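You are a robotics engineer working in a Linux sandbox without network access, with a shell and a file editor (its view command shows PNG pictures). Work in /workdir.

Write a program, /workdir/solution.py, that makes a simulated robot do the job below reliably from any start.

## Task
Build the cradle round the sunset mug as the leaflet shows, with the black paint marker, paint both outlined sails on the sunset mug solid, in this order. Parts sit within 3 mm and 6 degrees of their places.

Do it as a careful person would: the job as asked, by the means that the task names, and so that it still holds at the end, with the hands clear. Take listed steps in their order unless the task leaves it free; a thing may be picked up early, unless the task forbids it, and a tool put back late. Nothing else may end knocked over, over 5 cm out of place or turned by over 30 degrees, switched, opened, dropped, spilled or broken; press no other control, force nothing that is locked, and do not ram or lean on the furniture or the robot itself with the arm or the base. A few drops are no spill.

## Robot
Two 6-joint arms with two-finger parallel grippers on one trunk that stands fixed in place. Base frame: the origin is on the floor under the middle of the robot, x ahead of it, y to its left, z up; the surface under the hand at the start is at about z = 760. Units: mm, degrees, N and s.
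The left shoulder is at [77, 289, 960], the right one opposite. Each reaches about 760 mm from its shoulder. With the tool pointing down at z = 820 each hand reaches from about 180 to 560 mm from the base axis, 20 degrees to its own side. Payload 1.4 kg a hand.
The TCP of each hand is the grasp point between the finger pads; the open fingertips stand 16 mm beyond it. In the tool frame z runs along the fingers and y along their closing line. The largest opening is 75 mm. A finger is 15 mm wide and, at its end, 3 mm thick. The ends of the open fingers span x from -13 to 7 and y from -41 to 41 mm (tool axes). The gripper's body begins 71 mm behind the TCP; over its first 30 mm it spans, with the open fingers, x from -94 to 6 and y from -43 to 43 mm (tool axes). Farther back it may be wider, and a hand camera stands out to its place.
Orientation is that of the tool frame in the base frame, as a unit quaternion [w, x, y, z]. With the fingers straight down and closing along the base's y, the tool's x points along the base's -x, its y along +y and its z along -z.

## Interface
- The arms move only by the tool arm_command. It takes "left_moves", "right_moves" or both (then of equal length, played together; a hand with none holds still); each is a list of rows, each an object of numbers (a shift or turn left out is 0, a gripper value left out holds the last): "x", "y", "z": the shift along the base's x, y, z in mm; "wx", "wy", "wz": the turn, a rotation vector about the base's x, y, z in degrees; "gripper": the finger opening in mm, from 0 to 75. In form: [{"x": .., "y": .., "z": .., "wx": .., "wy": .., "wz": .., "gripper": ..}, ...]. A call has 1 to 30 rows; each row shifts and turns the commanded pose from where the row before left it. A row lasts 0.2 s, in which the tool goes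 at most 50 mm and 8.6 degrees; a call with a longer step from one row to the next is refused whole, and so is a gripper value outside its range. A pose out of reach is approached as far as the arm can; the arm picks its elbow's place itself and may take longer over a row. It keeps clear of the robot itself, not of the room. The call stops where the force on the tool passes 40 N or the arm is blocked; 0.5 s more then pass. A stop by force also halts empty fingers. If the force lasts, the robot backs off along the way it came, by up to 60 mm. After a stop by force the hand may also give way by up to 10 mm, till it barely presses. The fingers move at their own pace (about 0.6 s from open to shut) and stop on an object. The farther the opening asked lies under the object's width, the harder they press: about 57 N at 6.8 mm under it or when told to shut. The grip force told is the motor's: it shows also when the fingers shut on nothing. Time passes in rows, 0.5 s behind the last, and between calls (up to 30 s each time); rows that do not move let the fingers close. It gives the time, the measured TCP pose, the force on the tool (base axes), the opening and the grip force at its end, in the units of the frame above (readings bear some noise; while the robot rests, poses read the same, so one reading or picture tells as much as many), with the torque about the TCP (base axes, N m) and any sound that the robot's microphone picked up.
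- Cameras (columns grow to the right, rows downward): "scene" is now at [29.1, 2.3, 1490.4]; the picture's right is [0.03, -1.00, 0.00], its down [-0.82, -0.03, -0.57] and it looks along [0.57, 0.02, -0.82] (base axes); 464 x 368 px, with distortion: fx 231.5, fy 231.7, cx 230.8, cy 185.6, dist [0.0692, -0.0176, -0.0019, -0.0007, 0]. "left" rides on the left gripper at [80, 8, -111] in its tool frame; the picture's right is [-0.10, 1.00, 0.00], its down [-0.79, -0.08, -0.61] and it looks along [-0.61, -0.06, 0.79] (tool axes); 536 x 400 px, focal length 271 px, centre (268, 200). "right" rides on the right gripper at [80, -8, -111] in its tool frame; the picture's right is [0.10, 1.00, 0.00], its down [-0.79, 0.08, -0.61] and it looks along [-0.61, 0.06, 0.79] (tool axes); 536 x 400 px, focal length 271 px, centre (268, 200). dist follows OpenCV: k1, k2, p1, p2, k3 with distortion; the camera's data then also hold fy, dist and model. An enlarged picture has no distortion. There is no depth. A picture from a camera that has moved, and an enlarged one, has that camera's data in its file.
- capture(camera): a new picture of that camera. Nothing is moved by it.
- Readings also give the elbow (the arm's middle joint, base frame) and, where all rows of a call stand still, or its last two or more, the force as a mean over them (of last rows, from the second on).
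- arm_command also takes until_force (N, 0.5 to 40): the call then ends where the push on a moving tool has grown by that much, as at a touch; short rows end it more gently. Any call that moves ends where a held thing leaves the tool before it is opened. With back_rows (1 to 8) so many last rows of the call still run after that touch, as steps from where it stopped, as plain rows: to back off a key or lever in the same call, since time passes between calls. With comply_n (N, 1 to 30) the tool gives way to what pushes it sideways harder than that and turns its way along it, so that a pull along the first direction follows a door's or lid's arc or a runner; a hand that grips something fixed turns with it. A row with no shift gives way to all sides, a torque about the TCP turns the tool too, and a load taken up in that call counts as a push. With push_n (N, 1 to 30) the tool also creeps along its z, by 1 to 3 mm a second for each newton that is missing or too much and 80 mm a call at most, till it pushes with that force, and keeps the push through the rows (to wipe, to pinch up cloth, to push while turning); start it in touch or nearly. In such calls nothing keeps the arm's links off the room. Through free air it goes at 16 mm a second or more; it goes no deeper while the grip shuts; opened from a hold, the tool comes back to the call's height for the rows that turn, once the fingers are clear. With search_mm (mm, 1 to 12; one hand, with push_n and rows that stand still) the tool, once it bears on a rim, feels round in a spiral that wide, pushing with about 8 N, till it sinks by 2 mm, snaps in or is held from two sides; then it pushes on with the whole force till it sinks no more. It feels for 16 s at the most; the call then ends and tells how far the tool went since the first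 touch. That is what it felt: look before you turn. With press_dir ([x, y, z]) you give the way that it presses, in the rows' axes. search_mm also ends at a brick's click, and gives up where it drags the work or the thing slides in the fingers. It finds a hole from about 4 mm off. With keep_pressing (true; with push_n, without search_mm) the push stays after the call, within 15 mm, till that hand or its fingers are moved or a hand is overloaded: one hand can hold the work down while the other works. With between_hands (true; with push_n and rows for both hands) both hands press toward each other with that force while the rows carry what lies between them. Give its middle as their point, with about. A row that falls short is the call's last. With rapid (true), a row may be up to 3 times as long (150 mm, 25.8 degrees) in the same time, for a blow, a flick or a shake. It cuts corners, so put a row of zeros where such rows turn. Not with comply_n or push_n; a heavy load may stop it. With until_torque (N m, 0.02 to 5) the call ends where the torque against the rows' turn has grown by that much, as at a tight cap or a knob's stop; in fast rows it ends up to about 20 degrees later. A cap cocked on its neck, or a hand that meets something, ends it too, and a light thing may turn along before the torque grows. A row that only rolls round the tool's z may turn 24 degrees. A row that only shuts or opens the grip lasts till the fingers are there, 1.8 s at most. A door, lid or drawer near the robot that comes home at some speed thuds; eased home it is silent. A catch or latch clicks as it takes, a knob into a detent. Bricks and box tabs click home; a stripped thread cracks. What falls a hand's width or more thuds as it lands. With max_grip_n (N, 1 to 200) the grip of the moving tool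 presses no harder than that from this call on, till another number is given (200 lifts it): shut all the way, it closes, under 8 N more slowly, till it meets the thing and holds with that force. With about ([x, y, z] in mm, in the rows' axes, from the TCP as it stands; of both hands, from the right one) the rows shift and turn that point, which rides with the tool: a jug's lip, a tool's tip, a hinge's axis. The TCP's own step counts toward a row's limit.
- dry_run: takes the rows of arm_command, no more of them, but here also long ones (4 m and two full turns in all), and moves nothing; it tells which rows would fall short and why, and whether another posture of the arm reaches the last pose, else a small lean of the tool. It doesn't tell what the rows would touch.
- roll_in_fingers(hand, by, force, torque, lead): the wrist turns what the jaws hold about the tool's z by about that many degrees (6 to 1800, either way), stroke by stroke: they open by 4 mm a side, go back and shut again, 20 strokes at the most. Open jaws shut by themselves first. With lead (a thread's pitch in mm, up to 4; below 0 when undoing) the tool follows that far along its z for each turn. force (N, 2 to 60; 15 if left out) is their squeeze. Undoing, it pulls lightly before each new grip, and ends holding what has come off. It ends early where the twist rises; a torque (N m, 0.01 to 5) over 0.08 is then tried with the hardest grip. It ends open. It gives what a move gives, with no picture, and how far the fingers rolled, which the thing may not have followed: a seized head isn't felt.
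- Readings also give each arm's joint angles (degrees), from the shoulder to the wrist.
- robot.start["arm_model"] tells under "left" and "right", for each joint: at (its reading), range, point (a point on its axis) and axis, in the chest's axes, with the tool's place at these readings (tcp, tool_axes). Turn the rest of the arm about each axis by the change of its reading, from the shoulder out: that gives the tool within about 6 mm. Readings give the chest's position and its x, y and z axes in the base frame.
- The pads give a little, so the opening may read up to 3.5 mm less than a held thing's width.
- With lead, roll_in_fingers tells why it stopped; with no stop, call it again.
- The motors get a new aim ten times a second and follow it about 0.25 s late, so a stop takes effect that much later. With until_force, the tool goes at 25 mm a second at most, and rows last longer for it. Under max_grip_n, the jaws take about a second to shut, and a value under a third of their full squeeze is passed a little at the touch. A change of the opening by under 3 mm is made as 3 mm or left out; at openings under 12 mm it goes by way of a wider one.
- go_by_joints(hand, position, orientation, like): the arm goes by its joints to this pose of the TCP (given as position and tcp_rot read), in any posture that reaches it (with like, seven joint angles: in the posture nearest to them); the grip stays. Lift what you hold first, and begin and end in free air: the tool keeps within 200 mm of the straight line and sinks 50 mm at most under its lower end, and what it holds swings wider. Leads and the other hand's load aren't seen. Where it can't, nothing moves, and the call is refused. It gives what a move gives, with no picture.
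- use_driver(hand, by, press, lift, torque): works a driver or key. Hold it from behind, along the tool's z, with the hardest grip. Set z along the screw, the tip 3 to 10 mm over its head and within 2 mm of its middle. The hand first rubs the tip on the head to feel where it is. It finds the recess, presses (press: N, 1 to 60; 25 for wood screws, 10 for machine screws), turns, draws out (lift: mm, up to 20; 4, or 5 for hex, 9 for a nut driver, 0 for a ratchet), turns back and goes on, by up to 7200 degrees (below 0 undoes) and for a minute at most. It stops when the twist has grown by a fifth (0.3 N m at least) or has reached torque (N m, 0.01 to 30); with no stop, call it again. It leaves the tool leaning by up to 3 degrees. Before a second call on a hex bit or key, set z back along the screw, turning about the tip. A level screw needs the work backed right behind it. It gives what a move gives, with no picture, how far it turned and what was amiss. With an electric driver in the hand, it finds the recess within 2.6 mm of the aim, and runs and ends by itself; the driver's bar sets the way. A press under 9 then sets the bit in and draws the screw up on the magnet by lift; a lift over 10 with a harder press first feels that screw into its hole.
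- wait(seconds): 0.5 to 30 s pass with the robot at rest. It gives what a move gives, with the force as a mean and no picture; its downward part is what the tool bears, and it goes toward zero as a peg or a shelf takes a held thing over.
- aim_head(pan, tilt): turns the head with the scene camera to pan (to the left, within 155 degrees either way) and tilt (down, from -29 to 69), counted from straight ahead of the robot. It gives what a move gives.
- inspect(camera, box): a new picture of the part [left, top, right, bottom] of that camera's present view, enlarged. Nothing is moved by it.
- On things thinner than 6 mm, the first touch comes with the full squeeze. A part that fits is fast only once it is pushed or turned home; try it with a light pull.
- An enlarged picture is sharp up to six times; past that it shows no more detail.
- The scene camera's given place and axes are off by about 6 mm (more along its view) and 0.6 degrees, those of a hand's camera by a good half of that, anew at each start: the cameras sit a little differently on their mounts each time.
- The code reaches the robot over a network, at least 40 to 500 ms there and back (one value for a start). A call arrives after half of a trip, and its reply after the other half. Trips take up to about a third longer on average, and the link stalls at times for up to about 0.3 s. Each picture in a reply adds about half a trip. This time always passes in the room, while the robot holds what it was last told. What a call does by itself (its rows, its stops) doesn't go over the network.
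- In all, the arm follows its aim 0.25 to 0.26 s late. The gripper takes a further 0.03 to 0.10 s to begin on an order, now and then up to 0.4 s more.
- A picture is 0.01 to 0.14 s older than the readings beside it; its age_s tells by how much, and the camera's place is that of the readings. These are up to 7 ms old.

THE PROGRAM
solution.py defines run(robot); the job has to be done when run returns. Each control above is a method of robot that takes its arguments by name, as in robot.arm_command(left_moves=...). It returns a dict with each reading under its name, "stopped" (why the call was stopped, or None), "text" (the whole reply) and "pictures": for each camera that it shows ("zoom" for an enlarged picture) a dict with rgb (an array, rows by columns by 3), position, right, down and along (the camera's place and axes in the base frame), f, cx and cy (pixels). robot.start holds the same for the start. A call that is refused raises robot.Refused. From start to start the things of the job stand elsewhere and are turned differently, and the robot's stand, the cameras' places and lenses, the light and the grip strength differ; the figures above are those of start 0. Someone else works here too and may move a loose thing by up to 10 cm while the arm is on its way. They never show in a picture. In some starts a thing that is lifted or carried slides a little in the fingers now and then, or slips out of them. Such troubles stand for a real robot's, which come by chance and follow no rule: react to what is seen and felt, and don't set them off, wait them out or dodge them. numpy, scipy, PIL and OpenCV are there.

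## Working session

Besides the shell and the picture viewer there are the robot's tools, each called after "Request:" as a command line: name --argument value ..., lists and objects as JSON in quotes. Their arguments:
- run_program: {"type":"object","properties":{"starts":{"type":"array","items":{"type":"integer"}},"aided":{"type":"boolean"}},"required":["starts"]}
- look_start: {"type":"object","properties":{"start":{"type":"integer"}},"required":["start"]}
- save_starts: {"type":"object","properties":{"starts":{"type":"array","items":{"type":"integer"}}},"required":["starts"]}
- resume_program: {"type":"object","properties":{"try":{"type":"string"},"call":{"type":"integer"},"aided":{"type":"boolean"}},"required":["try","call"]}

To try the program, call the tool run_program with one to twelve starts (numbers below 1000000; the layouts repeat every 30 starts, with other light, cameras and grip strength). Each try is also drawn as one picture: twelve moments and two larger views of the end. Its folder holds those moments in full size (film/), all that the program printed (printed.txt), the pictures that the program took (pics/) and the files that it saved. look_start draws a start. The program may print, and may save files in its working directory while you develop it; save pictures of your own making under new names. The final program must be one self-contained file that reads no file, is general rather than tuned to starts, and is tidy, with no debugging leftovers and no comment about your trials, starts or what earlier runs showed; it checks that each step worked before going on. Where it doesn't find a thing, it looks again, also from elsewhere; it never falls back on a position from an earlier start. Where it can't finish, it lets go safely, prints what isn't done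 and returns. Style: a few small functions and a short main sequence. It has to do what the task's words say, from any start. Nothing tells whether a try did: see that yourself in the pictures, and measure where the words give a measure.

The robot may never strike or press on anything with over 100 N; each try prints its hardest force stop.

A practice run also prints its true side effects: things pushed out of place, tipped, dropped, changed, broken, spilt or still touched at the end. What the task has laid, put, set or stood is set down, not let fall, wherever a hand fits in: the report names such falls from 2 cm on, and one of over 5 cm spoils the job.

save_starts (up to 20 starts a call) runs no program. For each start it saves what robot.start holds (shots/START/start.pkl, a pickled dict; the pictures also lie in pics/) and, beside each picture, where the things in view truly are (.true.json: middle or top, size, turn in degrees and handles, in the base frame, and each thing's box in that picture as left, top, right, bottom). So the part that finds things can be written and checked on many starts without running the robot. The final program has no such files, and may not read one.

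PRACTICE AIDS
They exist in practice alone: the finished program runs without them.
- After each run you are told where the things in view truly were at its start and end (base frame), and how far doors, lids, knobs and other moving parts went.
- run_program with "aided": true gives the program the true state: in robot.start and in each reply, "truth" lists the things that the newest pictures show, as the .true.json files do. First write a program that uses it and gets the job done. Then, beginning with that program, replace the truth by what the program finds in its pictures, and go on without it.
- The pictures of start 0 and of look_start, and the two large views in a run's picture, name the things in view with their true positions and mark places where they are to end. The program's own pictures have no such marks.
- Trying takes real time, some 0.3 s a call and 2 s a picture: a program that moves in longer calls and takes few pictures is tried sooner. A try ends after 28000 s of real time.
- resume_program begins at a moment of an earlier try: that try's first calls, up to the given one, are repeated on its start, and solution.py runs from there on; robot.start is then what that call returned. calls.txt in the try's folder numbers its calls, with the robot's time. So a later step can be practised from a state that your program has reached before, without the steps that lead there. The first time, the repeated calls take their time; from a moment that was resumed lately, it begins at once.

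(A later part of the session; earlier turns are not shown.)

```bash
cd /workdir && cat src/s7_skills.py; cat dev/hook.py dev/mk.py; ls runs/031_start7
```

```text
# ---------------------------------------------------------------- looking with a hand

def park(arm, bench):
    """Takes a hand out of the head camera's view, and the other's way."""
    pose = pointing((200, 560 * SIDE[arm.side], 1000), 60 * SIDE[arm.side], 10)
    if norm(gap(arm.pose, pose)) > 40:
        travel(arm, bench, pose)


def view_from_above(arm, bench, thing, marks=()):
    """Takes the open hand to where its camera sees the thing best, and the marks if it can."""
    target, size = spot(thing.pose), thing.kind.radius
    poses = np.array([pointing(target, arm.bearing(target), tilt, roll) @ shift(.15 * size + .6 * far, 0, -75 - size - far)
                      for tilt, roll, far in product((0, 12, 25, 37, 50), (0, -40, 40, -80, 80), (0, 60, 150))])
    costs = tool_costs(arm, poses, 75, bench.obstacles()) + norm(spot(poses) - target, axis=1) / 80
    costs += sum(.3 * blindness(poses @ arm.camera, mark, bench.but(bench.the(BASE))) for mark in marks) ** 2
    shown = np.array([len(shown_outline(thing.kind, thing.pose, spot(T @ arm.camera), 3, bench.but(thing))) for T in poses])
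    if not np.isfinite(costs).any():
        raise Setback(f"the {thing.kind.name} is out of the {arm.side} hand's reach")
    travel(arm, bench, poses[np.argmin(costs - 3 * shown / (shown.max() + 1))], gripper=75)


def anchor(arm, thing, seen):
    """Makes arm and thing agree. The hand sees better how a small thing is turned, the head the base."""
    if thing.kind is BASE:
        arm.calibrate(seen, thing.pose)
    else:
        arm.offset = arm.offset + spot(thing.pose) - spot(seen)
        thing.pose = moved_to(seen, spot(thing.pose))


def examine(arm, bench, thing):
    """Finds just how a thing lies, from the hand's picture and the head's together."""
    kind, others = thing.kind, bench.but(thing)
    turns = np.array([turn("z", a) @ thing.pose for a in range(-9, 10, 3)] + possible_turns(kind) * (kind not in (BASE, MUG)))
    arm.offset = arm.calibrated_offset
    view_from_above(arm, bench, thing)
    near = arm.look(thing.corners, 40 if kind is BASE else 30)
    #D _Dev.view = near; SNAP('e', (arm, thing))
    far_scores, far_rays = match_paints(kind, turns, bench.view, spot(thing.pose), 15, others)
    near_scores, near_rays = match_paints(kind, turns, near, spot(thing.pose), 16 + kind.radius / 4, others)
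    found = []
    for k in best_distinct(kind, turns, (far_scores + near_scores) * (near_scores > .3), 8):
        T = bench.rested(kind, turns[k], far_rays[k])
        seen = moved_to(T, near.eye + near_rays[k] * norm(spot(T) - near.eye))
        tilt = 4 if kind.radius < 50 else 2
        share, seen = best_fit(kind, seen, near, (3, 3, 4, tilt, tilt, 5), others + arm.hiders(), tries=15)
        T, far_score = bench.settle(thing, moved_to(seen, spot(T)), (9, 9, .01, .5, .5, 1))
        paints = sum(match_paints(kind, [P], view, spot(P), 1, others)[0][0] for P, view in ((seen, near), (T, bench.view)))
        if share > .48:
            found.append((paints + share + .5 * far_score, T, seen))
    if not found:
        thing.lost = True
        bench.decoys.append((thing, spot(thing.pose)))
        raise Setback(f"the {kind.name} is not where it was")
    _, T, seen = max(found, key=lambda f: f[0])
    if kind is not BASE:
        ray = unit(spot(T) - bench.view.eye)
        T = bench.rested(kind, T, ray)
        rise = seen[2, 3] - T[2, 3]
        thing.pose = shift(ray * rise / ray[2] * (rise > 8)) @ T
    anchor(arm, thing, seen)


def refit(arm, bench, thing, doubt, axes=None):
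    """The pose at which a new picture from the hand shows a thing that is about where it is thought to be."""
    others = bench.but(thing) + arm.hiders()
    if arm.held and arm.held.kind is not thing.kind:
        others.append(Thing(arm.held.kind, arm.pose @ arm.held.pose))
    share, pose = best_fit(thing.kind, thing.pose, arm.look(thing.corners, 14), doubt, others, axes)
    if share < .42:
        raise Setback(f"the {thing.kind.name} is not seen where it should be")
    return pose


def sight(arm, bench, thing):
    tilt, yaw = (.6, 1) if thing.kind is BASE else (1, 3) if thing.kind in (PEG, MARKER, MUG) else (2, 3)
    anchor(arm, thing, refit(arm, bench, thing, (3, 3, 2, tilt, tilt, yaw)))


def gauge(arm, bench):
    """Measures how the held thing sits between the fingers, unless something hides it."""
    held = Thing(arm.held.kind, arm.pose @ arm.held.pose)
    if not blindness((arm.pose @ arm.camera)[None], spot(held.pose), bench.but())[0]:
        doubt = (4, 1.5, 3, 7, 7, 7) if held.kind is MUG else (3, .5, 3, 1, 6, 1)
        arm.held.pose = inv(arm.pose) @ refit(arm, bench, held, doubt, arm.pose)


# ---------------------------------------------------------------- picking and placing

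def over_table(tool, opening):
    """The tool drawn back along its fingers till their tips clear the table."""
    tips = np.array(list(product((-5.5, 6.5), (-opening / 2 - 2, opening / 2 + 2), [16])))
    return tool @ shift(0, 0, max(0, .5 - heights(tool[None], tips).min()) / tool[2, 2])


def grasp(arm, bench, thing, tool, width):
    """Closes the fingers on a thing; tool is the hand's pose in the thing's frame."""
    opening = min(width + 16, 75)
    back = shift(12 * Z - 16 * (thing.pose @ tool)[:3, 2])
    arm.grip(opening)
    travel(arm, bench, back @ thing.pose @ tool)
    sight(arm, bench, thing)
    goal, trim = over_table(thing.pose @ tool, opening), np.zeros(3)
    for _ in range(4):
        arm.follow(*arm.run_up(shift(trim) @ back @ goal, shift(trim) @ goal))
        miss = spot(arm.pose) - spot(goal)
        #D LOG('   miss', miss, 'over', goal[2, 3] - (thing.pose @ tool)[2, 3], 'F', _Dev.last[arm.side + '_wrist_force'])
        if norm(miss * (1, 1, .7)) < 2:
            break
        trim = np.maximum(trim - .8 * miss.clip(-3, 3), (-9, -9, -3))
    if norm(miss) < 5:
        if over_table(shift(-2 * Z) @ goal, opening)[2, 3] > goal[2, 3] - 1.9:
            arm.grip(width + 4)
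            arm.follow(Leg(arm.joints(shift(-2 * Z) @ over_table(thing.pose @ tool, width + 4)), 3, -1.5 * Z))
        with suppress(Setback):  # the jolt of closing on a heavy thing may stop the call
            arm.grip(0)
    if not width - 4.5 < arm.opening < width + 3.5:
        let_go(arm)
        raise Setback(f"the fingers missed the {thing.kind.name}")


def pick(arm, bench, thing, grip):
    grasp(arm, bench, thing, grip.pick, grip.width)
    felt = inv(arm.pose) @ thing.pose @ grip.pick
    arm.held, thing.lost, thing.seat = Thing(thing.kind, shift(spot(felt) * (1, 0, 1)) @ inv(grip.hold)), True, None
    arm.picked_at = arm.pose
    arm.go(shift(32 * Z) @ arm.pose, pace=4)
    gauge(arm, bench)


def let_go(arm, away=np.zeros(3)):
    """Eases off, opens a little and draws back."""
    arm.lean *= 0
    arm.follow(Leg(arm.joints(arm.pose)), laden=False)
    arm.held = None
    arm.grip(min(arm.opening + 12, 75))
    clear = shift(12 * Z - 14 * arm.pose[:3, 2] + .2 * away) @ arm.pose
    arm.go(clear, shift(12 * Z + .8 * away) @ clear, pace=5)


def set_down(arm, bench, thing, tool):
    travel(arm, bench, shift(20 * Z) @ tool)
    arm.follow(Leg(arm.joints(tool), 3), Leg(arm.joints(shift(-3 * Z) @ tool), 3, -(1 + thing.kind.weight / 2) * Z))
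    thing.pose = arm.pose @ arm.held.pose
    let_go(arm)


def carry_to(arm, bench, thing, place):
    """Sets the held thing down on the table at this pose."""
    travel(arm, bench, shift(22 * Z) @ place @ inv(arm.held.pose))
    gauge(arm, bench)
    set_down(arm, bench, thing, nearest_twin(thing.kind, place, arm.pose @ arm.held.pose) @ inv(arm.held.pose))


def nearest_twin(kind, place, pose):
    """Of the poses that look like place, the one turned least from pose."""
    twins = kind.twins if kind not in (PEG, MARKER) else np.array([T @ yaw for T in kind.twins[[0, -1]] for yaw in yaws(1)])
    return place @ twins[((place @ twins)[:, :3, :3] * pose[:3, :3]).sum((1, 2)).argmax()]


def aim_at_seat(arm, bench, step):
    """Looks at the base and at what takes the part, and gives the part's place."""
    sight(arm, bench, bench.the(BASE))
    host = bench.the(step.host)
    if host.kind is not BASE:
        host.pose = bench.seats(host.kind)[0]
        host.pose = refit(arm, bench, host, (.8, .8, .2, .6, .6, 1))
    return host.pose @ step.place


def insert(arm, bench, step, away):
    """Lands the held part lightly, sees how far off it is and tries again, till it sinks into its seat."""
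    trim, depth = np.zeros(6), step.depth
    place = aim_at_seat(arm, bench, step)
    gauge(arm, bench)
    for attempt in range(16):
        place = nearest_twin(step.kind, place, arm.pose @ arm.held.pose)
        asked, held = shift(ring(.15 * attempt, 0, 16)[7 * attempt % 16] * (attempt > 3)) @ place, arm.held.pose
        over = shift((depth + 1) * Z) @ nudge(asked, trim) @ inv(held)
        landing = arm.joints(shift(-4 * Z) @ over)
        arm.follow(*arm.run_up(shift(away / 4 + (HOVER - 4) * Z) @ over, over), Leg(landing, 3), Leg(landing, 3, -1.5 * Z))
        trim -= .8 * gap(arm.pose @ held, asked).clip(-4, 4) * (1, 1, 0, 0, 0, 1)
        seen = aim_at_seat(arm, bench, step)
        gauge(arm, bench)
        off = gap(arm.pose @ arm.held.pose, nearest_twin(step.kind, seen, place))
        #D LOG('  insert', attempt, 'off', off, 'trim', trim)
        if off[2] < depth - 3.5 and norm(off[:2]) < 4 if depth else abs(off[:3] @ place[:3, 2]) < .5 + .2 * attempt:
            return arm.follow(Leg(arm.joints(shift(-(max(off[2], 0) + 1) * Z) @ arm.pose), 2, -3 * Z))
        place = seen
    raise Setback(f"the {step.kind.name} does not go into its seat")


def check_seat(arm, bench, thing, step):
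    """Looks at how a part sits."""
    arm.offset = arm.calibrated_offset
    view_from_above(arm, bench, thing, apply(bench.the(BASE).pose, BASE_MARKS))
    place = aim_at_seat(arm, bench, step)
    thing.pose, thing.seat = nearest_twin(thing.kind, place, thing.pose), None
    thing.pose = refit(arm, bench, thing, (2, 2, 1, 3, 3, 3))
    off = gap(thing.pose, nearest_twin(thing.kind, place, thing.pose))
    #D LOG('  sits', off)
    if norm(off[:3]) > step.play or norm(off[3:]) > 5.5:
        raise Setback(f"the {thing.kind.name} does not sit right")
    thing.seat = step


def seat(arm, bench, thing, step, place):
    """Puts the held part into its seat and lets go."""
    away, arm.offset = bench.the(BASE).pose[:3, :3] @ step.away, arm.calibrated_offset
    travel(arm, bench, shift(away + (step.depth + HOVER + 4) * Z) @ place @ inv(arm.held.pose))
    insert(arm, bench, step, away)
    thing.pose, thing.lost = arm.pose @ arm.held.pose, False
    let_go(arm, away * (1, 1, 0))
    check_seat(arm, bench, thing, step)


def mug_shift(bench):
    """How far the mug lies from its place, along its axis."""
    return (inv(bench.the(BASE).pose) @ bench.the(MUG).pose)[0, 3]


def push_mug(arm, bench, side):
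    """Pushes low on one end of the mug with shut fingers, harder and harder till it has slid to its place."""
    base, mug = bench.the(BASE), bench.the(MUG)
    way = -side * base.pose[:3, 0]
    touch = base.pose @ shift(mug_shift(bench) + 57 * side, 7, 57) @ frame(side * Y, -Z) @ turn("y", 12)
    arm.grip(0)
    travel(arm, bench, shift(30 * Z - 22 * way) @ touch)
    arm.go(shift(-12 * way) @ touch, touch, pace=3)
    force = 1
    while force < 7 and side * mug_shift(bench) > .4:
        force += np.clip(.12 * side * mug_shift(bench), .15, .4)
        arm.press(touch, force * way)
        sight(arm, bench, base)
        mug.pose = refit(arm, bench, mug, (2, 2, .3, .5, .5, .5))
        #D LOG('  push', force, mug_shift(bench), gap(arm.pose, touch))
    arm.go(shift(-12 * way) @ touch, shift(30 * Z - 22 * way) @ touch, pace=4)


def centre_mug(arm, bench):
    """Sees to it that the mug leaves room for the end pegs that are still missing."""
    mug = bench.the(MUG)
    for _ in range(4):
        check_seat(arm, bench, mug, mug.seat)
        side = np.sign(mug_shift(bench))
        if abs(mug_shift(bench)) < 1.1 or any(t.seat and side * t.seat.away[0] > 0 for t in bench.things):
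            return
        push_mug(arm, bench, side)


def take(arms, bench, thing, plan_for):
    """Looks closely at a thing and picks it up; sets it down again unless the hold is final. Gives the plan."""
    arm, plan = None, plan_for(thing)
    for _ in range(2):
        if plan.arm is not arm:
            arm = plan.arm
            park(arms[arm is arms[0]], bench)
            examine(arm, bench, thing)
            plan = plan_for(thing, first=arm)
    if plan.arm is not arm or not np.isfinite(plan.cost):
        raise Setback(f"no way to take hold of the {thing.kind.name}")
    #D LOG('PICK', _nm(thing), arm.side, 'cost', plan.cost, 'w', plan.grip.width, 'gc', plan.grip.cost, 'final', plan.final, spot(thing.pose), 'tilt', np.degrees(np.arccos(-(thing.pose @ plan.grip.pick)[2, 2])), 'at', spot(plan.grip.pick).round(), 'q', arm.joints(thing.pose @ plan.grip.pick).round(), 'put', spot(plan.put))
    pick(arm, bench, thing, plan.grip)
    if not plan.final:
        carry_to(arm, bench, thing, plan.put)
    return plan


def put_aside(arm, bench):
    """Sets down what the hand holds: at a clear place if it can, else where it came from."""
    thing = next(t for t in bench.things if t.kind is arm.held.kind and t.lost)
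    places = np.vstack(resting_poses(bench, thing)[:, None] @ thing.kind.twins)
    costs = tool_costs(arm, shift(2 * Z) @ places @ inv(arm.held.pose), arm.opening + 12, bench.obstacles())
    if np.isfinite(costs).any():
        with suppress(Setback):
            gauge(arm, bench)
            carry_to(arm, bench, thing, places[costs.argmin()])
    if arm.held:
        set_down(arm, bench, thing, arm.picked_at)


def in_sight(bench, kind):
    things = [t for t in bench.but() if t.kind is kind and not t.seat]
    if not things or bench.the(BASE).lost:
        raise Setback(f"no {(BASE if things else kind).name} in sight")
    return things


def add_part(arms, bench):
    """Makes one move toward the leaflet's next step; tells whether the cradle was complete."""
    step = next((s for s in LEAFLET if not any(t.seat is s for t in bench.things)), None)
    if step is None:
        return True
    for thing in in_sight(bench, step.kind):
        if norm(spot(thing.pose) - spot(bench.the(step.host).pose @ step.place)) < 2 * step.play:
            with suppress(Setback):
                return check_seat(arms[1], bench, thing, step)
    if step.away[0]:
        centre_mug(arms[1], bench)

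    def plan_for(thing, **options):
        return plan_move(arms, bench, thing, *seat_costs(arms, bench, thing, step), **options)

    def bother(thing):
        return min(plan_for(thing, by_table=False).cost, 30) + norm(spot(thing.pose) - spot(bench.the(BASE).pose)) / 25

    plan = take(arms, bench, min(in_sight(bench, step.kind), key=bother), plan_for)
    if plan.final:
        seat(plan.arm, bench, plan.thing, step, plan.put)


def drag(arm, base, route):
    tool, force = inv(base.pose) @ arm.pose, np.zeros(3)
    for goal in route:
        for _ in range(4):
            way = between(base.pose, goal, int(norm(gap(goal, base.pose)) / 110) + 1)
            arm.follow(*(Leg(arm.joints(T @ tool), 12, force) for T in way))
            base.pose = arm.pose @ inv(tool)
            short = (spot(goal @ tool) - spot(arm.pose)) * (1, 1, 0)
            #D LOG('  drag', short, force, gap(base.pose, goal), arm.opening)
            if norm(short) < 14:
                break
            force = (force + .12 * short).clip(-8, 8)
    let_go(arm)
    base.pose = shift(*spot(base.pose)[:2], TABLE) @ turn("z", gap(base.pose, np.eye(4))[5])


def fetch_base(arms, bench):
    """Draws the base near by its edge, or turns it to the work place by its middle; tells whether it was there."""
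    arm, base = arms[1], in_sight(bench, BASE)[0]
    place = work_place(arm, np.clip(arm.bearing(spot(base.pose)), -25, 25))
    off = gap(base.pose, place)
    if norm(off[:2]) < 25 and abs(off[5]) < 8 or any(t.seat for t in bench.things):
        return True
    examine(arm, bench, base)
    near = norm(off[:2]) < 130
    tools = np.array([base.pose, place][:1 + near])[:, None] @ BASE.grips.pick
    k = np.where((BASE.grips.width > 20) == near, grip_costs([arm], BASE, tools, bench.obstacles(base), 45 * Z).sum(0), np.inf).argmin()
    route = drag_route(arm, bench, BASE.grips.pick[k], near)
    grasp(arm, bench, base, BASE.grips.pick[k], BASE.grips.width[k])
    drag(arm, base, route)


def take_marker(arms, bench, direct):
    """Moves toward holding the marker nib first, in view of the hand's camera; tells whether it is so held."""
    nib = inv(MARKER.grips.hold)[:, :3, 2]
    costs = np.where((nib[:, 0] > 0) & (nib[:, 2] > .4), 20 * abs(nib[:, 2] - .5), np.inf)

    def plan_for(thing, **options):
        return plan_move(arms[1:], bench, thing, costs, MARKER.grips.hold, direct=direct, **options)

    return take(arms, bench, in_sight(bench, MARKER)[0], plan_for).final




# ================================================================ DEV HOOKS
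import pickle, io, base64, zlib, traceback, time as _time
np.set_printoptions(precision=1, suppress=True, linewidth=200)
_G = globals()
class _Abort(BaseException): pass
class _Dev: calls = 0; clock = 0; n = 0; setbacks = 0; arms = []; bench = None; truth = None; pic = None; depth = 0
def LOG(*a):
    with open('log.txt', 'a') as f:
        f.write(f"{_Dev.calls} {_Dev.clock:.0f}s " + ' '.join(' '.join((f'{x:.2f}' if isinstance(x, (float, np.floating)) else str(x)).split()).replace('[ ', '[') for x in a) + '\n')
class _Proxy:
    def __init__(s, r): s._r = r; s.start = r.start; s.Refused = r.Refused
    def __getattr__(s, name):
        def call(**k):
            _Dev.calls += 1
            r = getattr(s._r, name)(**k)
            _Dev.clock = r.get('clock', _Dev.clock); _Dev.truth = r.get('truth') or _Dev.truth; _Dev.last = r
            if r.get('stopped'): LOG('STOPPED', r['stopped'])
            if name == 'arm_command':
                extra = [l for l in r['text'].split('\n') if not l.startswith(('left_', 'right_', 'clock', 'chest', 'head')) and l.strip()]
                if extra and not r.get('stopped') and any(w in str(extra) for w in ('short', 'reach', 'clear')): LOG('TEXT', extra)
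            if 'sound' in r.get('text', '').lower() or r.get('sound'): LOG('SOUND', [l for l in r['text'].split('\n') if 'sound' in l.lower()])
            if _Dev.clock > DEV.get('until', 1e9): raise _Abort('time')
            return r
        return call
def _draw(view, things, others=(), cols=((0, 255, 0), (255, 0, 255), (0, 255, 255))):
    im = (view.image * 190).clip(0, 255).astype(np.uint8).copy()
    for k, t in enumerate(things):
        P = shown_outline(t.kind, t.pose, view.eye, 6 * norm(apply(t.pose, t.kind.corners.mean(0)) - view.eye) / view.f, others)[:, :3]
        for u in view.project(apply(t.pose, P)):
            if abs(u).max() < 5000: cv2.circle(im, tuple((u * 16).round().astype(int).tolist()), 14, cols[min(k, len(cols) - 1)], -1, cv2.LINE_AA, 4)
    return im
def SAVE(im, tag):
    im = np.ascontiguousarray(im[..., ::-1]); cv2.putText(im, f'{_Dev.calls} {tag}', (5, 22), 0, .7, (0, 255, 255), 2)
    cv2.imwrite(f'v{_Dev.calls:04d}_{tag}.jpg', im, [1, 85])
def _named():
    d = {k: v for k, v in _G.items() if isinstance(v, (Shape, type)) and not k.startswith('_') and (isinstance(v, Shape) or v.__module__ == Shape.__module__)}
    d.update({f'step{k}': s for k, s in enumerate(LEAFLET)}); d['robot'] = _Dev.robot
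    return d
def _dumps(x):
    ids = {id(v): k for k, v in _named().items()}
    class P(pickle.Pickler):
        def persistent_id(s, o): return ids.get(id(o))
    f = io.BytesIO(); P(f).dump(x); return f.getvalue()
def _loads(b):
    class U(pickle.Unpickler):
        def persistent_load(s, k): return _named()[k]
    return U(io.BytesIO(b)).load()
def SNAP(tag='', extra=None):
    b = _Dev.bench; v, b.view = b.view, None
    lens = [a.lens for a in _Dev.arms]
    for a in _Dev.arms:
        a.lens = dict(a.lens); a.lens['rgb'] = (np.zeros_like(a.lens['rgb']) + table_colour(a.lens['rgb'], 240) - 1).astype(np.uint8)
    open(f'snap{_Dev.calls:04d}{tag}.pkl', 'wb').write(zlib.compress(_dumps((_Dev.arms, b, _Dev.calls, extra))))
    b.view = v
    for a, l in zip(_Dev.arms, lens): a.lens = l
def _wrap(owner, name, before=None, after=None):
    f = _G[name] if owner is None else getattr(owner, name)
    def g(*a, **k):
        c = before(*a, **k) if before else None
        r = f(*a, **k)
        if after: after(r, c, *a, **k)
        return r
    _G.__setitem__(name, g) if owner is None else setattr(owner, name, g)
def _nm(t): return t.kind.name.split()[-1]
def _p(T): return gap(T, np.eye(4))
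_fit0 = fit
def _fit(shape, T, view, slack, doubt, others=(), *a):
    r = _fit0(shape, T, view, slack, doubt, others, *a); _Dev.fits.append((r[1].mean(), r[0], T, view, others, len(r[1]))); del _Dev.fits[:-70]; return r
_Dev.fits = []; fit = _fit
_refit0 = refit
def refit(arm, bench, thing, *a, **k):
    _Dev.fits = []; T = None
    if DEV.get('snaps'): SNAP('r', (arm, thing, a, k))
    try:
        T = _refit0(arm, bench, thing, *a, **k); return T
    finally:
        if _Dev.fits:
            h, T, T0, view, others, n = max(_Dev.fits, key=lambda f: (f[1] is T, f[0]))
            LOG('   refit', _nm(thing), h, n, gap(T, T0)); SAVE(_draw(view, [Thing(thing.kind, T)], others), _nm(thing))
def _ex(r, c, arm, bench, thing):
    LOG('  examined', _nm(thing), gap(thing.pose, c), 'off', arm.offset, 'zero', arm.zero)
    v = _Dev.view; v.pose = arm.pose @ arm.camera; v.eye = spot(v.pose); SAVE(_draw(v, [thing]), 'ex' + _nm(thing))
_wrap(None, 'examine', lambda arm, bench, thing: thing.pose, _ex)
_wrap(None, 'grasp', None, lambda r, c, arm, bench, thing, tool, width: LOG('  grasped', arm.opening, gap(arm.pose, thing.pose @ tool)))
_wrap(None, 'seat', None, lambda r, c, arm, bench, thing, step, place: LOG('SEATED', _nm(thing)))
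def _sv(r, c, bench):
    LOG('survey lost:', [_nm(t) for t in bench.things if t.lost], 'base', _p(bench.the(BASE).pose)[[0, 1, 5]]); SAVE(_draw(bench.view, bench.but() + bench.clutter, cols=[(0, 255, 0)] * len(bench.but()) + [(255, 0, 255)]), 'map')
_wrap(Bench, 'survey', lambda b: SNAP(), _sv)
def _sb(s, *a):
    LOG('SETBACK', *a); _Dev.setbacks += 1
    if _Dev.setbacks > DEV.get('setbacks', 99): raise _Abort('setbacks ' + str(a))
Setback.__init__ = _sb
_aim0 = aim_at_seat
def aim_at_seat(arm, bench, step):
    return _aim0(arm, bench, step) @ shift(0, 0, DEV.get('mugoff', 0) * (1 if int(arm.robot.start['left_position'][0]) % 2 else -1) * bool(arm.held and step.kind is MUG))
_run0 = run
def run(robot):
    robot = _Dev.robot = _Proxy(robot)
    if DEV.get('state'):
        arms, bench, _Dev.calls, _ = _loads(zlib.decompress(base64.b64decode(DEV['state'])))
        Arm.__init__ = lambda s, r, side: s.__dict__.update(arms[side == 'right'].__dict__)
        b0 = Bench.__init__
        Bench.__init__ = lambda s, r: (b0(s, r), s.__dict__.update(bench.__dict__))[0]
    _wrap(Arm, '__init__', None, lambda r, c, s, *a: _Dev.arms.append(s)); _wrap(Bench, '__init__', None, lambda r, c, s, *a: setattr(_Dev, 'bench', s))
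    try: _G.get('experiment', _run0)(robot)
    except _Abort as e: print('ABORT', e)
    except Exception: LOG(traceback.format_exc()[-900:]); print(traceback.format_exc()[-700:])
    print('clock', _Dev.clock, 'calls', _Dev.calls)
#!/usr/bin/env python3
# mk.py [key=value ...] [snap=path] [exp=file] | final
import sys,glob,base64
s=''.join(open(f).read() for f in sorted(glob.glob('/workdir/src/s*.py')))
if 'final' not in sys.argv:
    o=dict(a.split('=') for a in sys.argv[1:]);d={k:eval(v) for k,v in o.items() if k not in('snap','exp')}
    if 'snap' in o: d['state']=base64.b64encode(open(o['snap'],'rb').read()).decode()
    s=s.replace('#D ','')+open('/workdir/dev/hook.py').read()+(open(o['exp']).read() if 'exp' in o else '')+f'\nDEV = {d!r}\n'
else: s=''.join(l for l in s.splitlines(True) if '#D ' not in l)
open('/workdir/solution.py','w').write(s);compile(s,'s','exec')
calls.txt
film.png
log.txt
printed.txt
rec.pkl
snap0713.pkl
snap0722e.pkl
snap0731m.pkl
solution.py
v0720_map.jpg
v0722_exmarker.jpg
v0725_marker.jpg
v0731_marker.jpg
v0734_mug.jpg
v0735_marker.jpg
```

View /workdir/runs/031_start7/film.png

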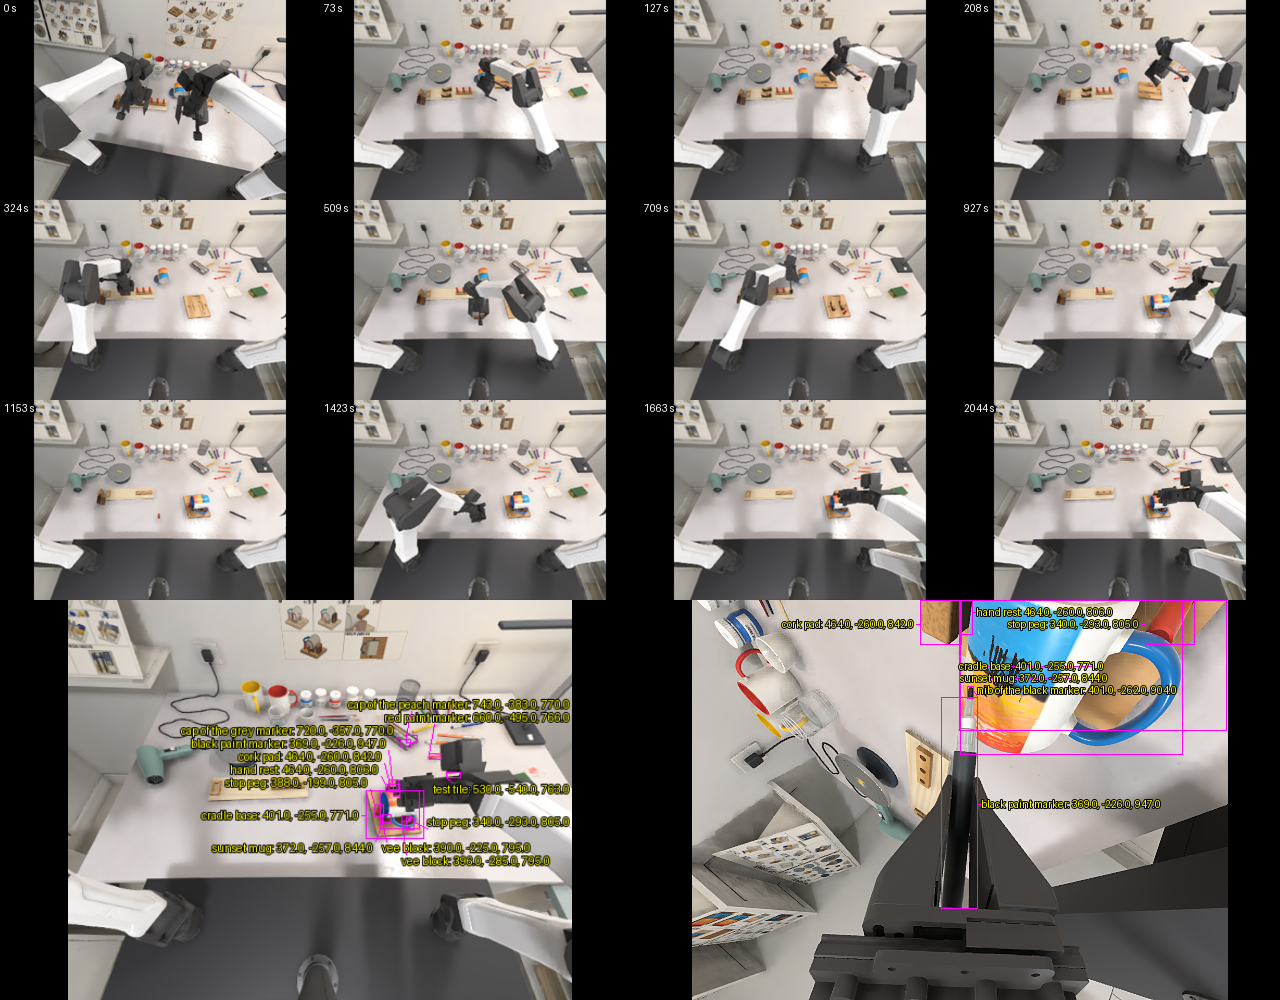

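```bash
cd /workdir && grep -v ' look ' runs/031_start7/log.txt | cut -c1-150 | sed -n 1,110p; head -30 runs/031_start7/calls.txt
```

```text
720 0s survey lost: [] base [396.9 -249.7 95.6]
722 1589s examined marker [-0.3 0. 0.4 0.6 -0.6 0.5] off [-11.7 16.2 -0.9] zero [-0.5 -0.1 -0.2 -2. 0.2 1.1]
722 1589s PICK marker right cost 0.92 w 12 gc 0.71 final True [324.1 -516.7 766.4] tilt 29.16 at [-10. 0. 3.] q [-21. 41. 110. 35. -29. -82.] put [-9.
725 1596s refit marker 0.95 221 [0.3 0.7 4.6 -0.3 -0. -0.4]
726 1601s miss [-1.2 0.4 -1.2] over 1.39 F [-1.7, 0.6, 3.0]
729 1605s grasped 11.80 [-1.7 0.4 -3.3 0.1 0.5 -0.2]
731 1608s refit marker 0.89 114 [0.7 0.4 3.7 2.5 -1.7 -0.3]
734 1617s refit mug 0.76 614 [0.9 2.1 -0.2 0.2 -0.1 -0. ]
735 1617s refit marker 0.90 116 [-0.1 -0.3 0.3 0. 0.1 -0.1]
738 1622s move False goal [32.7 338.9] miss [-4.9 6.4] drop 1.60 depth 0 cmd-q [6.4 -10.3 6.9 0.1 -4.2 7. ]
740 1626s move False goal [32.7 338.9] miss [-0.9 0.7] drop 1.36 depth 0 cmd-q [0.8 -8.5 7.5 -1.7 -2.2 2.2]
742 1628s move False goal [32.7 338.9] miss [-1.1 -0.9] drop 1.27 depth 0 cmd-q [0.1 -9.4 7.4 -2.7 -3.2 4. ]
744 1631s move False goal [32.7 338.9] miss [0.9 -0.9] drop 1.35 depth 0 cmd-q [2.1 -9.5 1.2 -0.2 -4.2 3.8]
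746 1633s move False goal [32.7 338.9] miss [-0.7 -0.7] drop 1.58 depth 0 cmd-q [6.7 -9.9 1. -0.7 -3.4 4.8]
748 1636s move False goal [32.7 338.9] miss [0.7 -0.7] drop 1.64 depth 0 cmd-q [0.7 -8.4 -1. 2.9 -2.8 3.6]
750 1639s move False goal [32.7 338.9] miss [-1.7 -0.9] drop 1.80 depth 0 cmd-q [5.2 -8.9 -0.9 1.6 -3.2 2.7]
752 1642s move False goal [32.7 338.9] miss [1.8 -0.8] drop 1.81 depth 0 cmd-q [0.4 -9.9 -0.8 3.6 -1.9 1.6]
754 1644s move False goal [32.7 338.9] miss [-0.4 -0.3] drop 2.18 depth 0 cmd-q [6.7 -9.6 0.9 1.6 -1.9 2.5]
761 1656s move False goal (np.float64(28.23294874576514), np.float64(344.30210349275563)) miss [-8.4 -1. ] drop 1.81 depth 6.51 cmd-q [6.2 -9.7 6. -4.
763 1660s move False goal (np.float64(28.23294874576514), np.float64(344.30210349275563)) miss [1.8 -1.3] drop 1.89 depth 6.51 cmd-q [2.5 -10.1 0.3 4.
765 1662s move False goal (np.float64(28.23294874576514), np.float64(344.30210349275563)) miss [-0.8 -1.4] drop 1.87 depth 6.51 cmd-q [7.3 -10.3 -1.5 
767 1665s move False goal (np.float64(28.23294874576514), np.float64(344.30210349275563)) miss [-0.5 -0.2] drop 2.49 depth 6.51 cmd-q [-0.1 -10.5 1.2 
769 1668s move False goal (np.float64(28.23294874576514), np.float64(344.30210349275563)) miss [0.9 -0. ] drop 2.39 depth 6.51 cmd-q [1.1 -10.5 0.5 5.
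771 1670s move False goal (np.float64(28.23294874576514), np.float64(344.30210349275563)) miss [-0.8 0. ] drop 2.40 depth 6.51 cmd-q [8. -10.4 0.4 3.3
773 1673s move False goal (np.float64(28.23294874576514), np.float64(344.30210349275563)) miss [0.3 0. ] drop 2.43 depth 6.51 cmd-q [1.5 -10.1 0.9 3.6
773 1673s move False goal (np.float64(28.23294874576514), np.float64(342.80210349275563)) miss [0.3 -1.5] drop 2.43 depth 6.51 cmd-q [1.5 -10.1 0.9 3.
775 1676s move False goal (np.float64(28.23294874576514), np.float64(342.80210349275563)) miss [1.5 0.2] drop 2.29 depth 6.51 cmd-q [3.1 -9.3 2.6 1.6 
777 1679s move False goal (np.float64(28.23294874576514), np.float64(342.80210349275563)) miss [-3.6 -0.1] drop 2.12 depth 6.51 cmd-q [4.1 -11.2 10.3 
779 1682s move False goal (np.float64(28.23294874576514), np.float64(342.80210349275563)) miss [2.1 -0.5] drop 1.85 depth 6.51 cmd-q [1.2 -11.2 8. 3.1
781 1684s move False goal (np.float64(28.23294874576514), np.float64(342.80210349275563)) miss [-0.8 -0.8] drop 1.78 depth 6.51 cmd-q [6.9 -10.6 2.5 2
783 1687s move False goal (np.float64(28.23294874576514), np.float64(342.80210349275563)) miss [1.3 -0.8] drop 1.80 depth 6.51 cmd-q [1.6 -10.6 1.9 2.
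785 1690s move False goal (np.float64(28.23294874576514), np.float64(342.80210349275563)) miss [-1. -0.6] drop 1.80 depth 6.51 cmd-q [7.2 -10.2 -0.2 3
787 1693s move False goal (np.float64(28.23294874576514), np.float64(342.80210349275563)) miss [0.7 -0.1] drop 2.23 depth 6.51 cmd-q [1.5 -10.4 2.4 1.
789 1696s move False goal (np.float64(28.23294874576514), np.float64(342.80210349275563)) miss [-1.5 0.1] drop 2.25 depth 6.51 cmd-q [5.4 -10.2 2.1 3.
794 1703s move True goal (np.float64(28.23294874576514), np.float64(342.80210349275563)) miss [3.7 0.8] drop 0.04 depth 6.75 cmd-q [5.4 -10.1 2.5 9.2 
796 1706s move True goal (np.float64(28.23294874576514), np.float64(342.80210349275563)) miss [-1.6 0.9] drop 0.04 depth 6.98 cmd-q [11. -11.3 5.3 5.9
796 1706s move True goal (np.float64(30.1599506465707), np.float64(342.80210349275563)) miss [0.4 0.9] drop 0.04 depth 6.98 cmd-q [11. -11.3 5.3 5.9 -
798 1708s move True goal (np.float64(30.1599506465707), np.float64(342.80210349275563)) miss [-0.1 1.1] drop 0.04 depth 7.05 cmd-q [10.8 -10.4 4.5 11.
798 1708s move True goal (np.float64(33.821795627545946), np.float64(342.07382145207595)) miss [3.5 0.4] drop 0.04 depth 7.05 cmd-q [10.8 -10.4 4.5 11
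800 1710s move True goal (np.float64(33.821795627545946), np.float64(342.07382145207595)) miss [0.8 0.3] drop 0.04 depth 7.30 cmd-q [11.1 -10.6 4.3 10
802 1713s move True goal (np.float64(33.821795627545946), np.float64(342.07382145207595)) miss [-0.5 0.2] drop 0.04 depth 7.57 cmd-q [9.9 -10.2 4.4 11
802 1713s move True goal (np.float64(28.224039905383712), np.float64(342.07382145207595)) miss [-6.1 0.2] drop 0.04 depth 7.57 cmd-q [9.9 -10.2 4.4 11
804 1716s move True goal (np.float64(28.224039905383712), np.float64(342.07382145207595)) miss [-0.7 0.5] drop 0.04 depth 7.30 cmd-q [4. -10.7 4.7 10.
806 1718s move True goal (np.float64(28.224039905383712), np.float64(342.07382145207595)) miss [-0.6 0.6] drop 0.04 depth 7.27 cmd-q [2.8 -10.8 4.6 11
808 1720s move True goal (np.float64(28.224039905383712), np.float64(342.07382145207595)) miss [0.4 0.6] drop 0.04 depth 7.47 cmd-q [3.6 -9.4 4. 10.8 
808 1720s move True goal (np.float64(28.215197538208322), np.float64(341.3455394113962)) miss [0.4 -0.1] drop 0.04 depth 7.47 cmd-q [3.6 -9.4 4. 10.8 
810 1723s move True goal (np.float64(28.215197538208322), np.float64(341.3455394113962)) miss [-0.2 -0.1] drop 0.04 depth 7.36 cmd-q [9. -10.4 4.2 11.
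810 1723s move True goal (np.float64(35.75848877359979), np.float64(341.3455394113962)) miss [7.3 -0.1] drop 0.04 depth 7.36 cmd-q [9. -10.4 4.2 11.1 
812 1726s move True goal (np.float64(35.75848877359979), np.float64(341.3455394113962)) miss [1.8 -0.2] drop 0.04 depth 7.61 cmd-q [10.2 -10.6 5.2 10.
814 1728s move True goal (np.float64(35.75848877359979), np.float64(341.3455394113962)) miss [0.9 -0.2] drop 0.04 depth 7.59 cmd-q [12.5 -9.8 3.6 13.1
816 1731s move True goal (np.float64(35.75848877359979), np.float64(341.3455394113962)) miss [-0.6 -0.3] drop 0.04 depth 7.80 cmd-q [11.2 -9.7 3.1 12.
818 1733s move True goal (np.float64(35.75848877359979), np.float64(341.3455394113962)) miss [-0.6 -0.3] drop 0.04 depth 7.84 cmd-q [11.2 -9.7 2.4 12.
820 1735s move True goal (np.float64(35.75848877359979), np.float64(341.3455394113962)) miss [-0.6 -0.4] drop 0.04 depth 7.95 cmd-q [11.2 -9.7 1.6 13.
822 1737s move True goal (np.float64(35.75848877359979), np.float64(341.3455394113962)) miss [-1. -0.2] drop 0.04 depth 7.90 cmd-q [10.5 -10.3 2.1 10.
822 1737s move True goal (np.float64(37.898376026280914), np.float64(340.6172573707165)) miss [1.1 -0.9] drop 0.04 depth 7.90 cmd-q [10.5 -10.3 2.1 10
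824 1740s move True goal (np.float64(37.898376026280914), np.float64(340.6172573707165)) miss [1. -0.1] drop 0.04 depth 7.58 cmd-q [12.4 -9.8 0.4 13.9
826 1743s move True goal (np.float64(37.898376026280914), np.float64(340.6172573707165)) miss [0.1 0.7] drop 0.04 depth 8.04 cmd-q [12.4 -10.4 4.5 4.3
826 1743s move True goal (np.float64(28.206424437601044), np.float64(340.6172573707165)) miss [-9.6 0.7] drop 0.04 depth 8.04 cmd-q [12.4 -10.4 4.5 4.
828 1746s move True goal (np.float64(28.206424437601044), np.float64(340.6172573707165)) miss [-1.9 2. ] drop 0.04 depth 7.32 cmd-q [3.1 -9.7 4.7 7.8 
830 1748s move True goal (np.float64(28.206424437601044), np.float64(340.6172573707165)) miss [0.8 2.3] drop 0.03 depth 6.99 cmd-q [4.4 -10. 5. 10.8 -
830 1748s move True goal (np.float64(28.196486458036034), np.float64(339.8889753300368)) miss [0.7 1.5] drop 0.03 depth 6.99 cmd-q [4.4 -10. 5. 10.8 -
832 1751s move True goal (np.float64(28.196486458036034), np.float64(339.8889753300368)) miss [-1. 1.6] drop 0.03 depth 6.99 cmd-q [9.8 -9.7 4.4 11.1 
832 1751s move True goal (np.float64(38.97784089103444), np.float64(339.8889753300368)) miss [9.8 1.6] drop 0.03 depth 6.99 cmd-q [9.8 -9.7 4.4 11.1 -
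834 1754s move True goal (np.float64(38.97784089103444), np.float64(339.8889753300368)) miss [2.5 1.6] drop 0.03 depth 7.15 cmd-q [11.8 -11.3 6.2 9.4 
836 1756s move True goal (np.float64(38.97784089103444), np.float64(339.8889753300368)) miss [-1.3 1.6] drop 0.03 depth 7.64 cmd-q [10.2 -9.3 4.9 12.8
836 1756s move True goal (np.float64(40.25873104316453), np.float64(339.1606932893571)) miss [-0. 0.9] drop 0.03 depth 7.64 cmd-q [10.2 -9.3 4.9 12.8 
836 1756s move True goal (np.float64(28.187871266749013), np.float64(339.1606932893571)) miss [-12.1 0.9] drop 0.03 depth 7.64 cmd-q [10.2 -9.3 4.9 12
838 1760s move True goal (np.float64(28.187871266749013), np.float64(339.1606932893571)) miss [-0.7 1.2] drop 0.03 depth 7.13 cmd-q [4.6 -10.2 5.7 9.1
840 1762s move True goal (np.float64(28.187871266749013), np.float64(339.1606932893571)) miss [-0.7 1.2] drop 0.03 depth 7.06 cmd-q [3.5 -10.2 5.7 11.
842 1764s move True goal (np.float64(28.187871266749013), np.float64(339.1606932893571)) miss [1.3 1.2] drop 0.03 depth 7.28 cmd-q [5. -9.3 5.1 11.2 -
842 1764s move True goal (np.float64(28.17933422373834), np.float64(338.4324112486774)) miss [1.2 0.5] drop 0.03 depth 7.28 cmd-q [5. -9.3 5.1 11.2 -4
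844 1767s move True goal (np.float64(28.17933422373834), np.float64(338.4324112486774)) miss [-0.5 0.4] drop 0.03 depth 7.05 cmd-q [11.3 -10.3 6.5 8.7
844 1767s move True goal (np.float64(41.347942738616275), np.float64(338.4324112486774)) miss [12.6 0.4] drop 0.03 depth 7.05 cmd-q [11.3 -10.3 6.5 8.
846 1770s move True goal (np.float64(41.347942738616275), np.float64(338.4324112486774)) miss [3.2 0.5] drop 0.03 depth 7.26 cmd-q [12.7 -10.4 6.4 11.
848 1773s move True goal (np.float64(41.347942738616275), np.float64(338.4324112486774)) miss [-1.6 0.4] drop 0.03 depth 7.27 cmd-q [10.5 -10.1 5.8 11
848 1773s move True goal (np.float64(42.64018333283975), np.float64(337.7041292079977)) miss [-0.3 -0.3] drop 0.03 depth 7.27 cmd-q [10.5 -10.1 5.8 11
850 1775s move True goal (np.float64(42.64018333283975), np.float64(337.7041292079977)) miss [-0.3 -0.4] drop 0.03 depth 7.32 cmd-q [10.5 -10.1 5.1 12
852 1777s move True goal (np.float64(42.64018333283975), np.float64(337.7041292079977)) miss [-0.4 -0.4] drop 0.03 depth 7.41 cmd-q [10.5 -10.1 4.4 12
854 1780s move True goal (np.float64(42.64018333283975), np.float64(337.7041292079977)) miss [-0.2 -0.3] drop 0.03 depth 7.55 cmd-q [5.9 -10.3 4.4 12.
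856 1782s move True goal (np.float64(42.64018333283975), np.float64(337.7041292079977)) miss [-0.2 -0.4] drop 0.03 depth 7.65 cmd-q [5.9 -10.3 3.8 12.
858 1784s move True goal (np.float64(42.64018333283975), np.float64(337.7041292079977)) miss [-0.3 -0.3] drop 0.03 depth 7.51 cmd-q [5.2 -10. 2.8 13.2
860 1787s move True goal (np.float64(42.64018333283975), np.float64(337.7041292079977)) miss [-0.1 -0.3] drop 0.03 depth 7.83 cmd-q [5.7 -10. 2.6 12. 
862 1789s move True goal (np.float64(42.64018333283975), np.float64(337.7041292079977)) miss [-0.2 -0.3] drop 0.03 depth 7.78 cmd-q [5.7 -10. 2. 12.6 
864 1791s move True goal (np.float64(42.64018333283975), np.float64(337.7041292079977)) miss [-0.3 -0.3] drop 0.03 depth 7.71 cmd-q [5.7 -10. 1.4 12.6
866 1794s move True goal (np.float64(28.170878184911736), np.float64(337.7041292079977)) miss [-14.8 0.4] drop 0.03 depth 8.01 cmd-q [6.4 -9.8 2.1 9.1
868 1797s move True goal (np.float64(28.170878184911736), np.float64(337.7041292079977)) miss [-2.8 1.4] drop 0.03 depth 7.58 cmd-q [1.4 -9.6 2.9 8.5 
870 1800s move True goal (np.float64(28.170878184911736), np.float64(337.7041292079977)) miss [1.1 1.6] drop 0.03 depth 7.13 cmd-q [3.4 -10.5 4.2 8.5 
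870 1800s move True goal (np.float64(28.16131701013586), np.float64(336.97584716731797)) miss [1.1 0.9] drop 0.03 depth 7.13 cmd-q [3.4 -10.5 4.2 8.5 
872 1802s move True goal (np.float64(28.16131701013586), np.float64(336.97584716731797)) miss [0.3 1. ] drop 0.03 depth 7.29 cmd-q [9.6 -9.6 3.8 11.8 
872 1802s move True goal (np.float64(43.938543997425036), np.float64(336.97584716731797)) miss [16.1 1. ] drop 0.03 depth 7.29 cmd-q [9.6 -9.6 3.8 11.
874 1806s move True goal (np.float64(43.938543997425036), np.float64(336.97584716731797)) miss [1.3 0.9] drop 0.03 depth 7.34 cmd-q [10.4 -9.9 3.4 12.
876 1808s move True goal (np.float64(43.938543997425036), np.float64(336.97584716731797)) miss [1.2 0.8] drop 0.03 depth 7.61 cmd-q [13. -10.5 4.4 9.9
878 1810s move True goal (np.float64(43.938543997425036), np.float64(336.97584716731797)) miss [-0.2 0.8] drop 0.03 depth 7.45 cmd-q [12.7 -10.3 4.6 1
878 1810s move True goal (np.float64(45.04285298269623), np.float64(336.2475651266383)) miss [0.9 0.1] drop 0.03 depth 7.45 cmd-q [12.7 -10.3 4.6 10.9
880 1813s move True goal (np.float64(45.04285298269623), np.float64(336.2475651266383)) miss [-2.2 0. ] drop 0.03 depth 7.24 cmd-q [7.5 -9.2 3.3 12.5 
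880 1813s move True goal (np.float64(28.153044227808927), np.float64(336.2475651266383)) miss [-19.1 0. ] drop 0.03 depth 7.24 cmd-q [7.5 -9.2 3.3 12.
882 1817s move True goal (np.float64(28.153044227808927), np.float64(336.2475651266383)) miss [-1. 0.8] drop 0.03 depth 7.29 cmd-q [2.9 -9.6 4.4 7.9 -
884 1819s move True goal (np.float64(28.153044227808927), np.float64(336.2475651266383)) miss [0.4 0.8] drop 0.03 depth 7.16 cmd-q [3. -9.6 4. 11.5 -4
884 1819s move True goal (np.float64(37.2907523008144), np.float64(335.5192830859586)) miss [9.6 0.1] drop 0.03 depth 7.16 cmd-q [3. -9.6 4. 11.5 -4.6
886 1822s move True goal (np.float64(37.2907523008144), np.float64(335.5192830859586)) miss [2.3 0.1] drop 0.03 depth 7.43 cmd-q [10.8 -10.4 5.1 10.7 
888 1824s move True goal (np.float64(37.2907523008144), np.float64(335.5192830859586)) miss [1.4 0.1] drop 0.03 depth 7.59 cmd-q [13.8 -9.3 3.8 12.4 -
890 1827s move True goal (np.float64(37.2907523008144), np.float64(335.5192830859586)) miss [-0.3 0. ] drop 0.03 depth 7.65 cmd-q [13.1 -10.3 4.5 10.6
890 1827s move True goal (np.float64(46.254334215308816), np.float64(335.5192830859586)) miss [8.7 0. ] drop 0.03 depth 7.65 cmd-q [13.1 -10.3 4.5 10.
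892 1830s move True goal (np.float64(46.254334215308816), np.float64(335.5192830859586)) miss [-0.9 -0. ] drop 0.02 depth 7.09 cmd-q [11.4 -10.1 5. 10
892 1830s move True goal (np.float64(47.57004652562266), np.float64(334.79100104527885)) miss [0.4 -0.7] drop 0.02 depth 7.09 cmd-q [11.4 -10.1 5. 10.
894 1832s move True goal (np.float64(47.57004652562266), np.float64(334.79100104527885)) miss [-0.1 -0.9] drop 0.03 depth 7.48 cmd-q [11. -9.7 3.9 14.
896 1834s move True goal (np.float64(47.57004652562266), np.float64(334.79100104527885)) miss [-0.2 -1. ] drop 0.02 depth 7.28 cmd-q [11. -9.7 2.3 15.
898 1837s move True goal (np.float64(47.57004652562266), np.float64(334.79100104527885)) miss [-0. -0.4] drop 0.02 depth 7.14 cmd-q [11.1 -8.7 -0.1 15
900 1839s move True goal (np.float64(47.57004652562266), np.float64(334.79100104527885)) miss [-0.2 0.5] drop 0.02 depth 7.33 cmd-q [11.8 -9.1 2. 6.8 
900 1839s move True goal (np.float64(40.7512849551287), np.float64(334.79100104527885)) miss [-7. 0.5] drop 0.02 depth 7.33 cmd-q [11.8 -9.1 2. 6.8 0.
1 1.4 s aim_head
2 6.2 s arm_command
3 11.8 s arm_command
4 12.1 s capture
5 12.5 s inspect
6 12.9 s inspect
7 13.3 s inspect
8 13.8 s inspect
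9 14.2 s inspect
10 14.6 s inspect
11 33.6 s arm_command
12 36.5 s arm_command
13 36.8 s inspect
14 43.9 s arm_command
15 46.7 s arm_command
16 52.9 s arm_command
17 53.2 s inspect
18 59.2 s arm_command
19 64.4 s arm_command
20 64.7 s inspect
21 67.1 s arm_command
22 72.9 s arm_command
23 73.3 s inspect
24 77.6 s arm_command
25 79.0 s arm_command
26 80.2 s arm_command
27 81.6 s arm_command
28 84.4 s arm_command
29 84.7 s inspect
30 91.7 s arm_command
```

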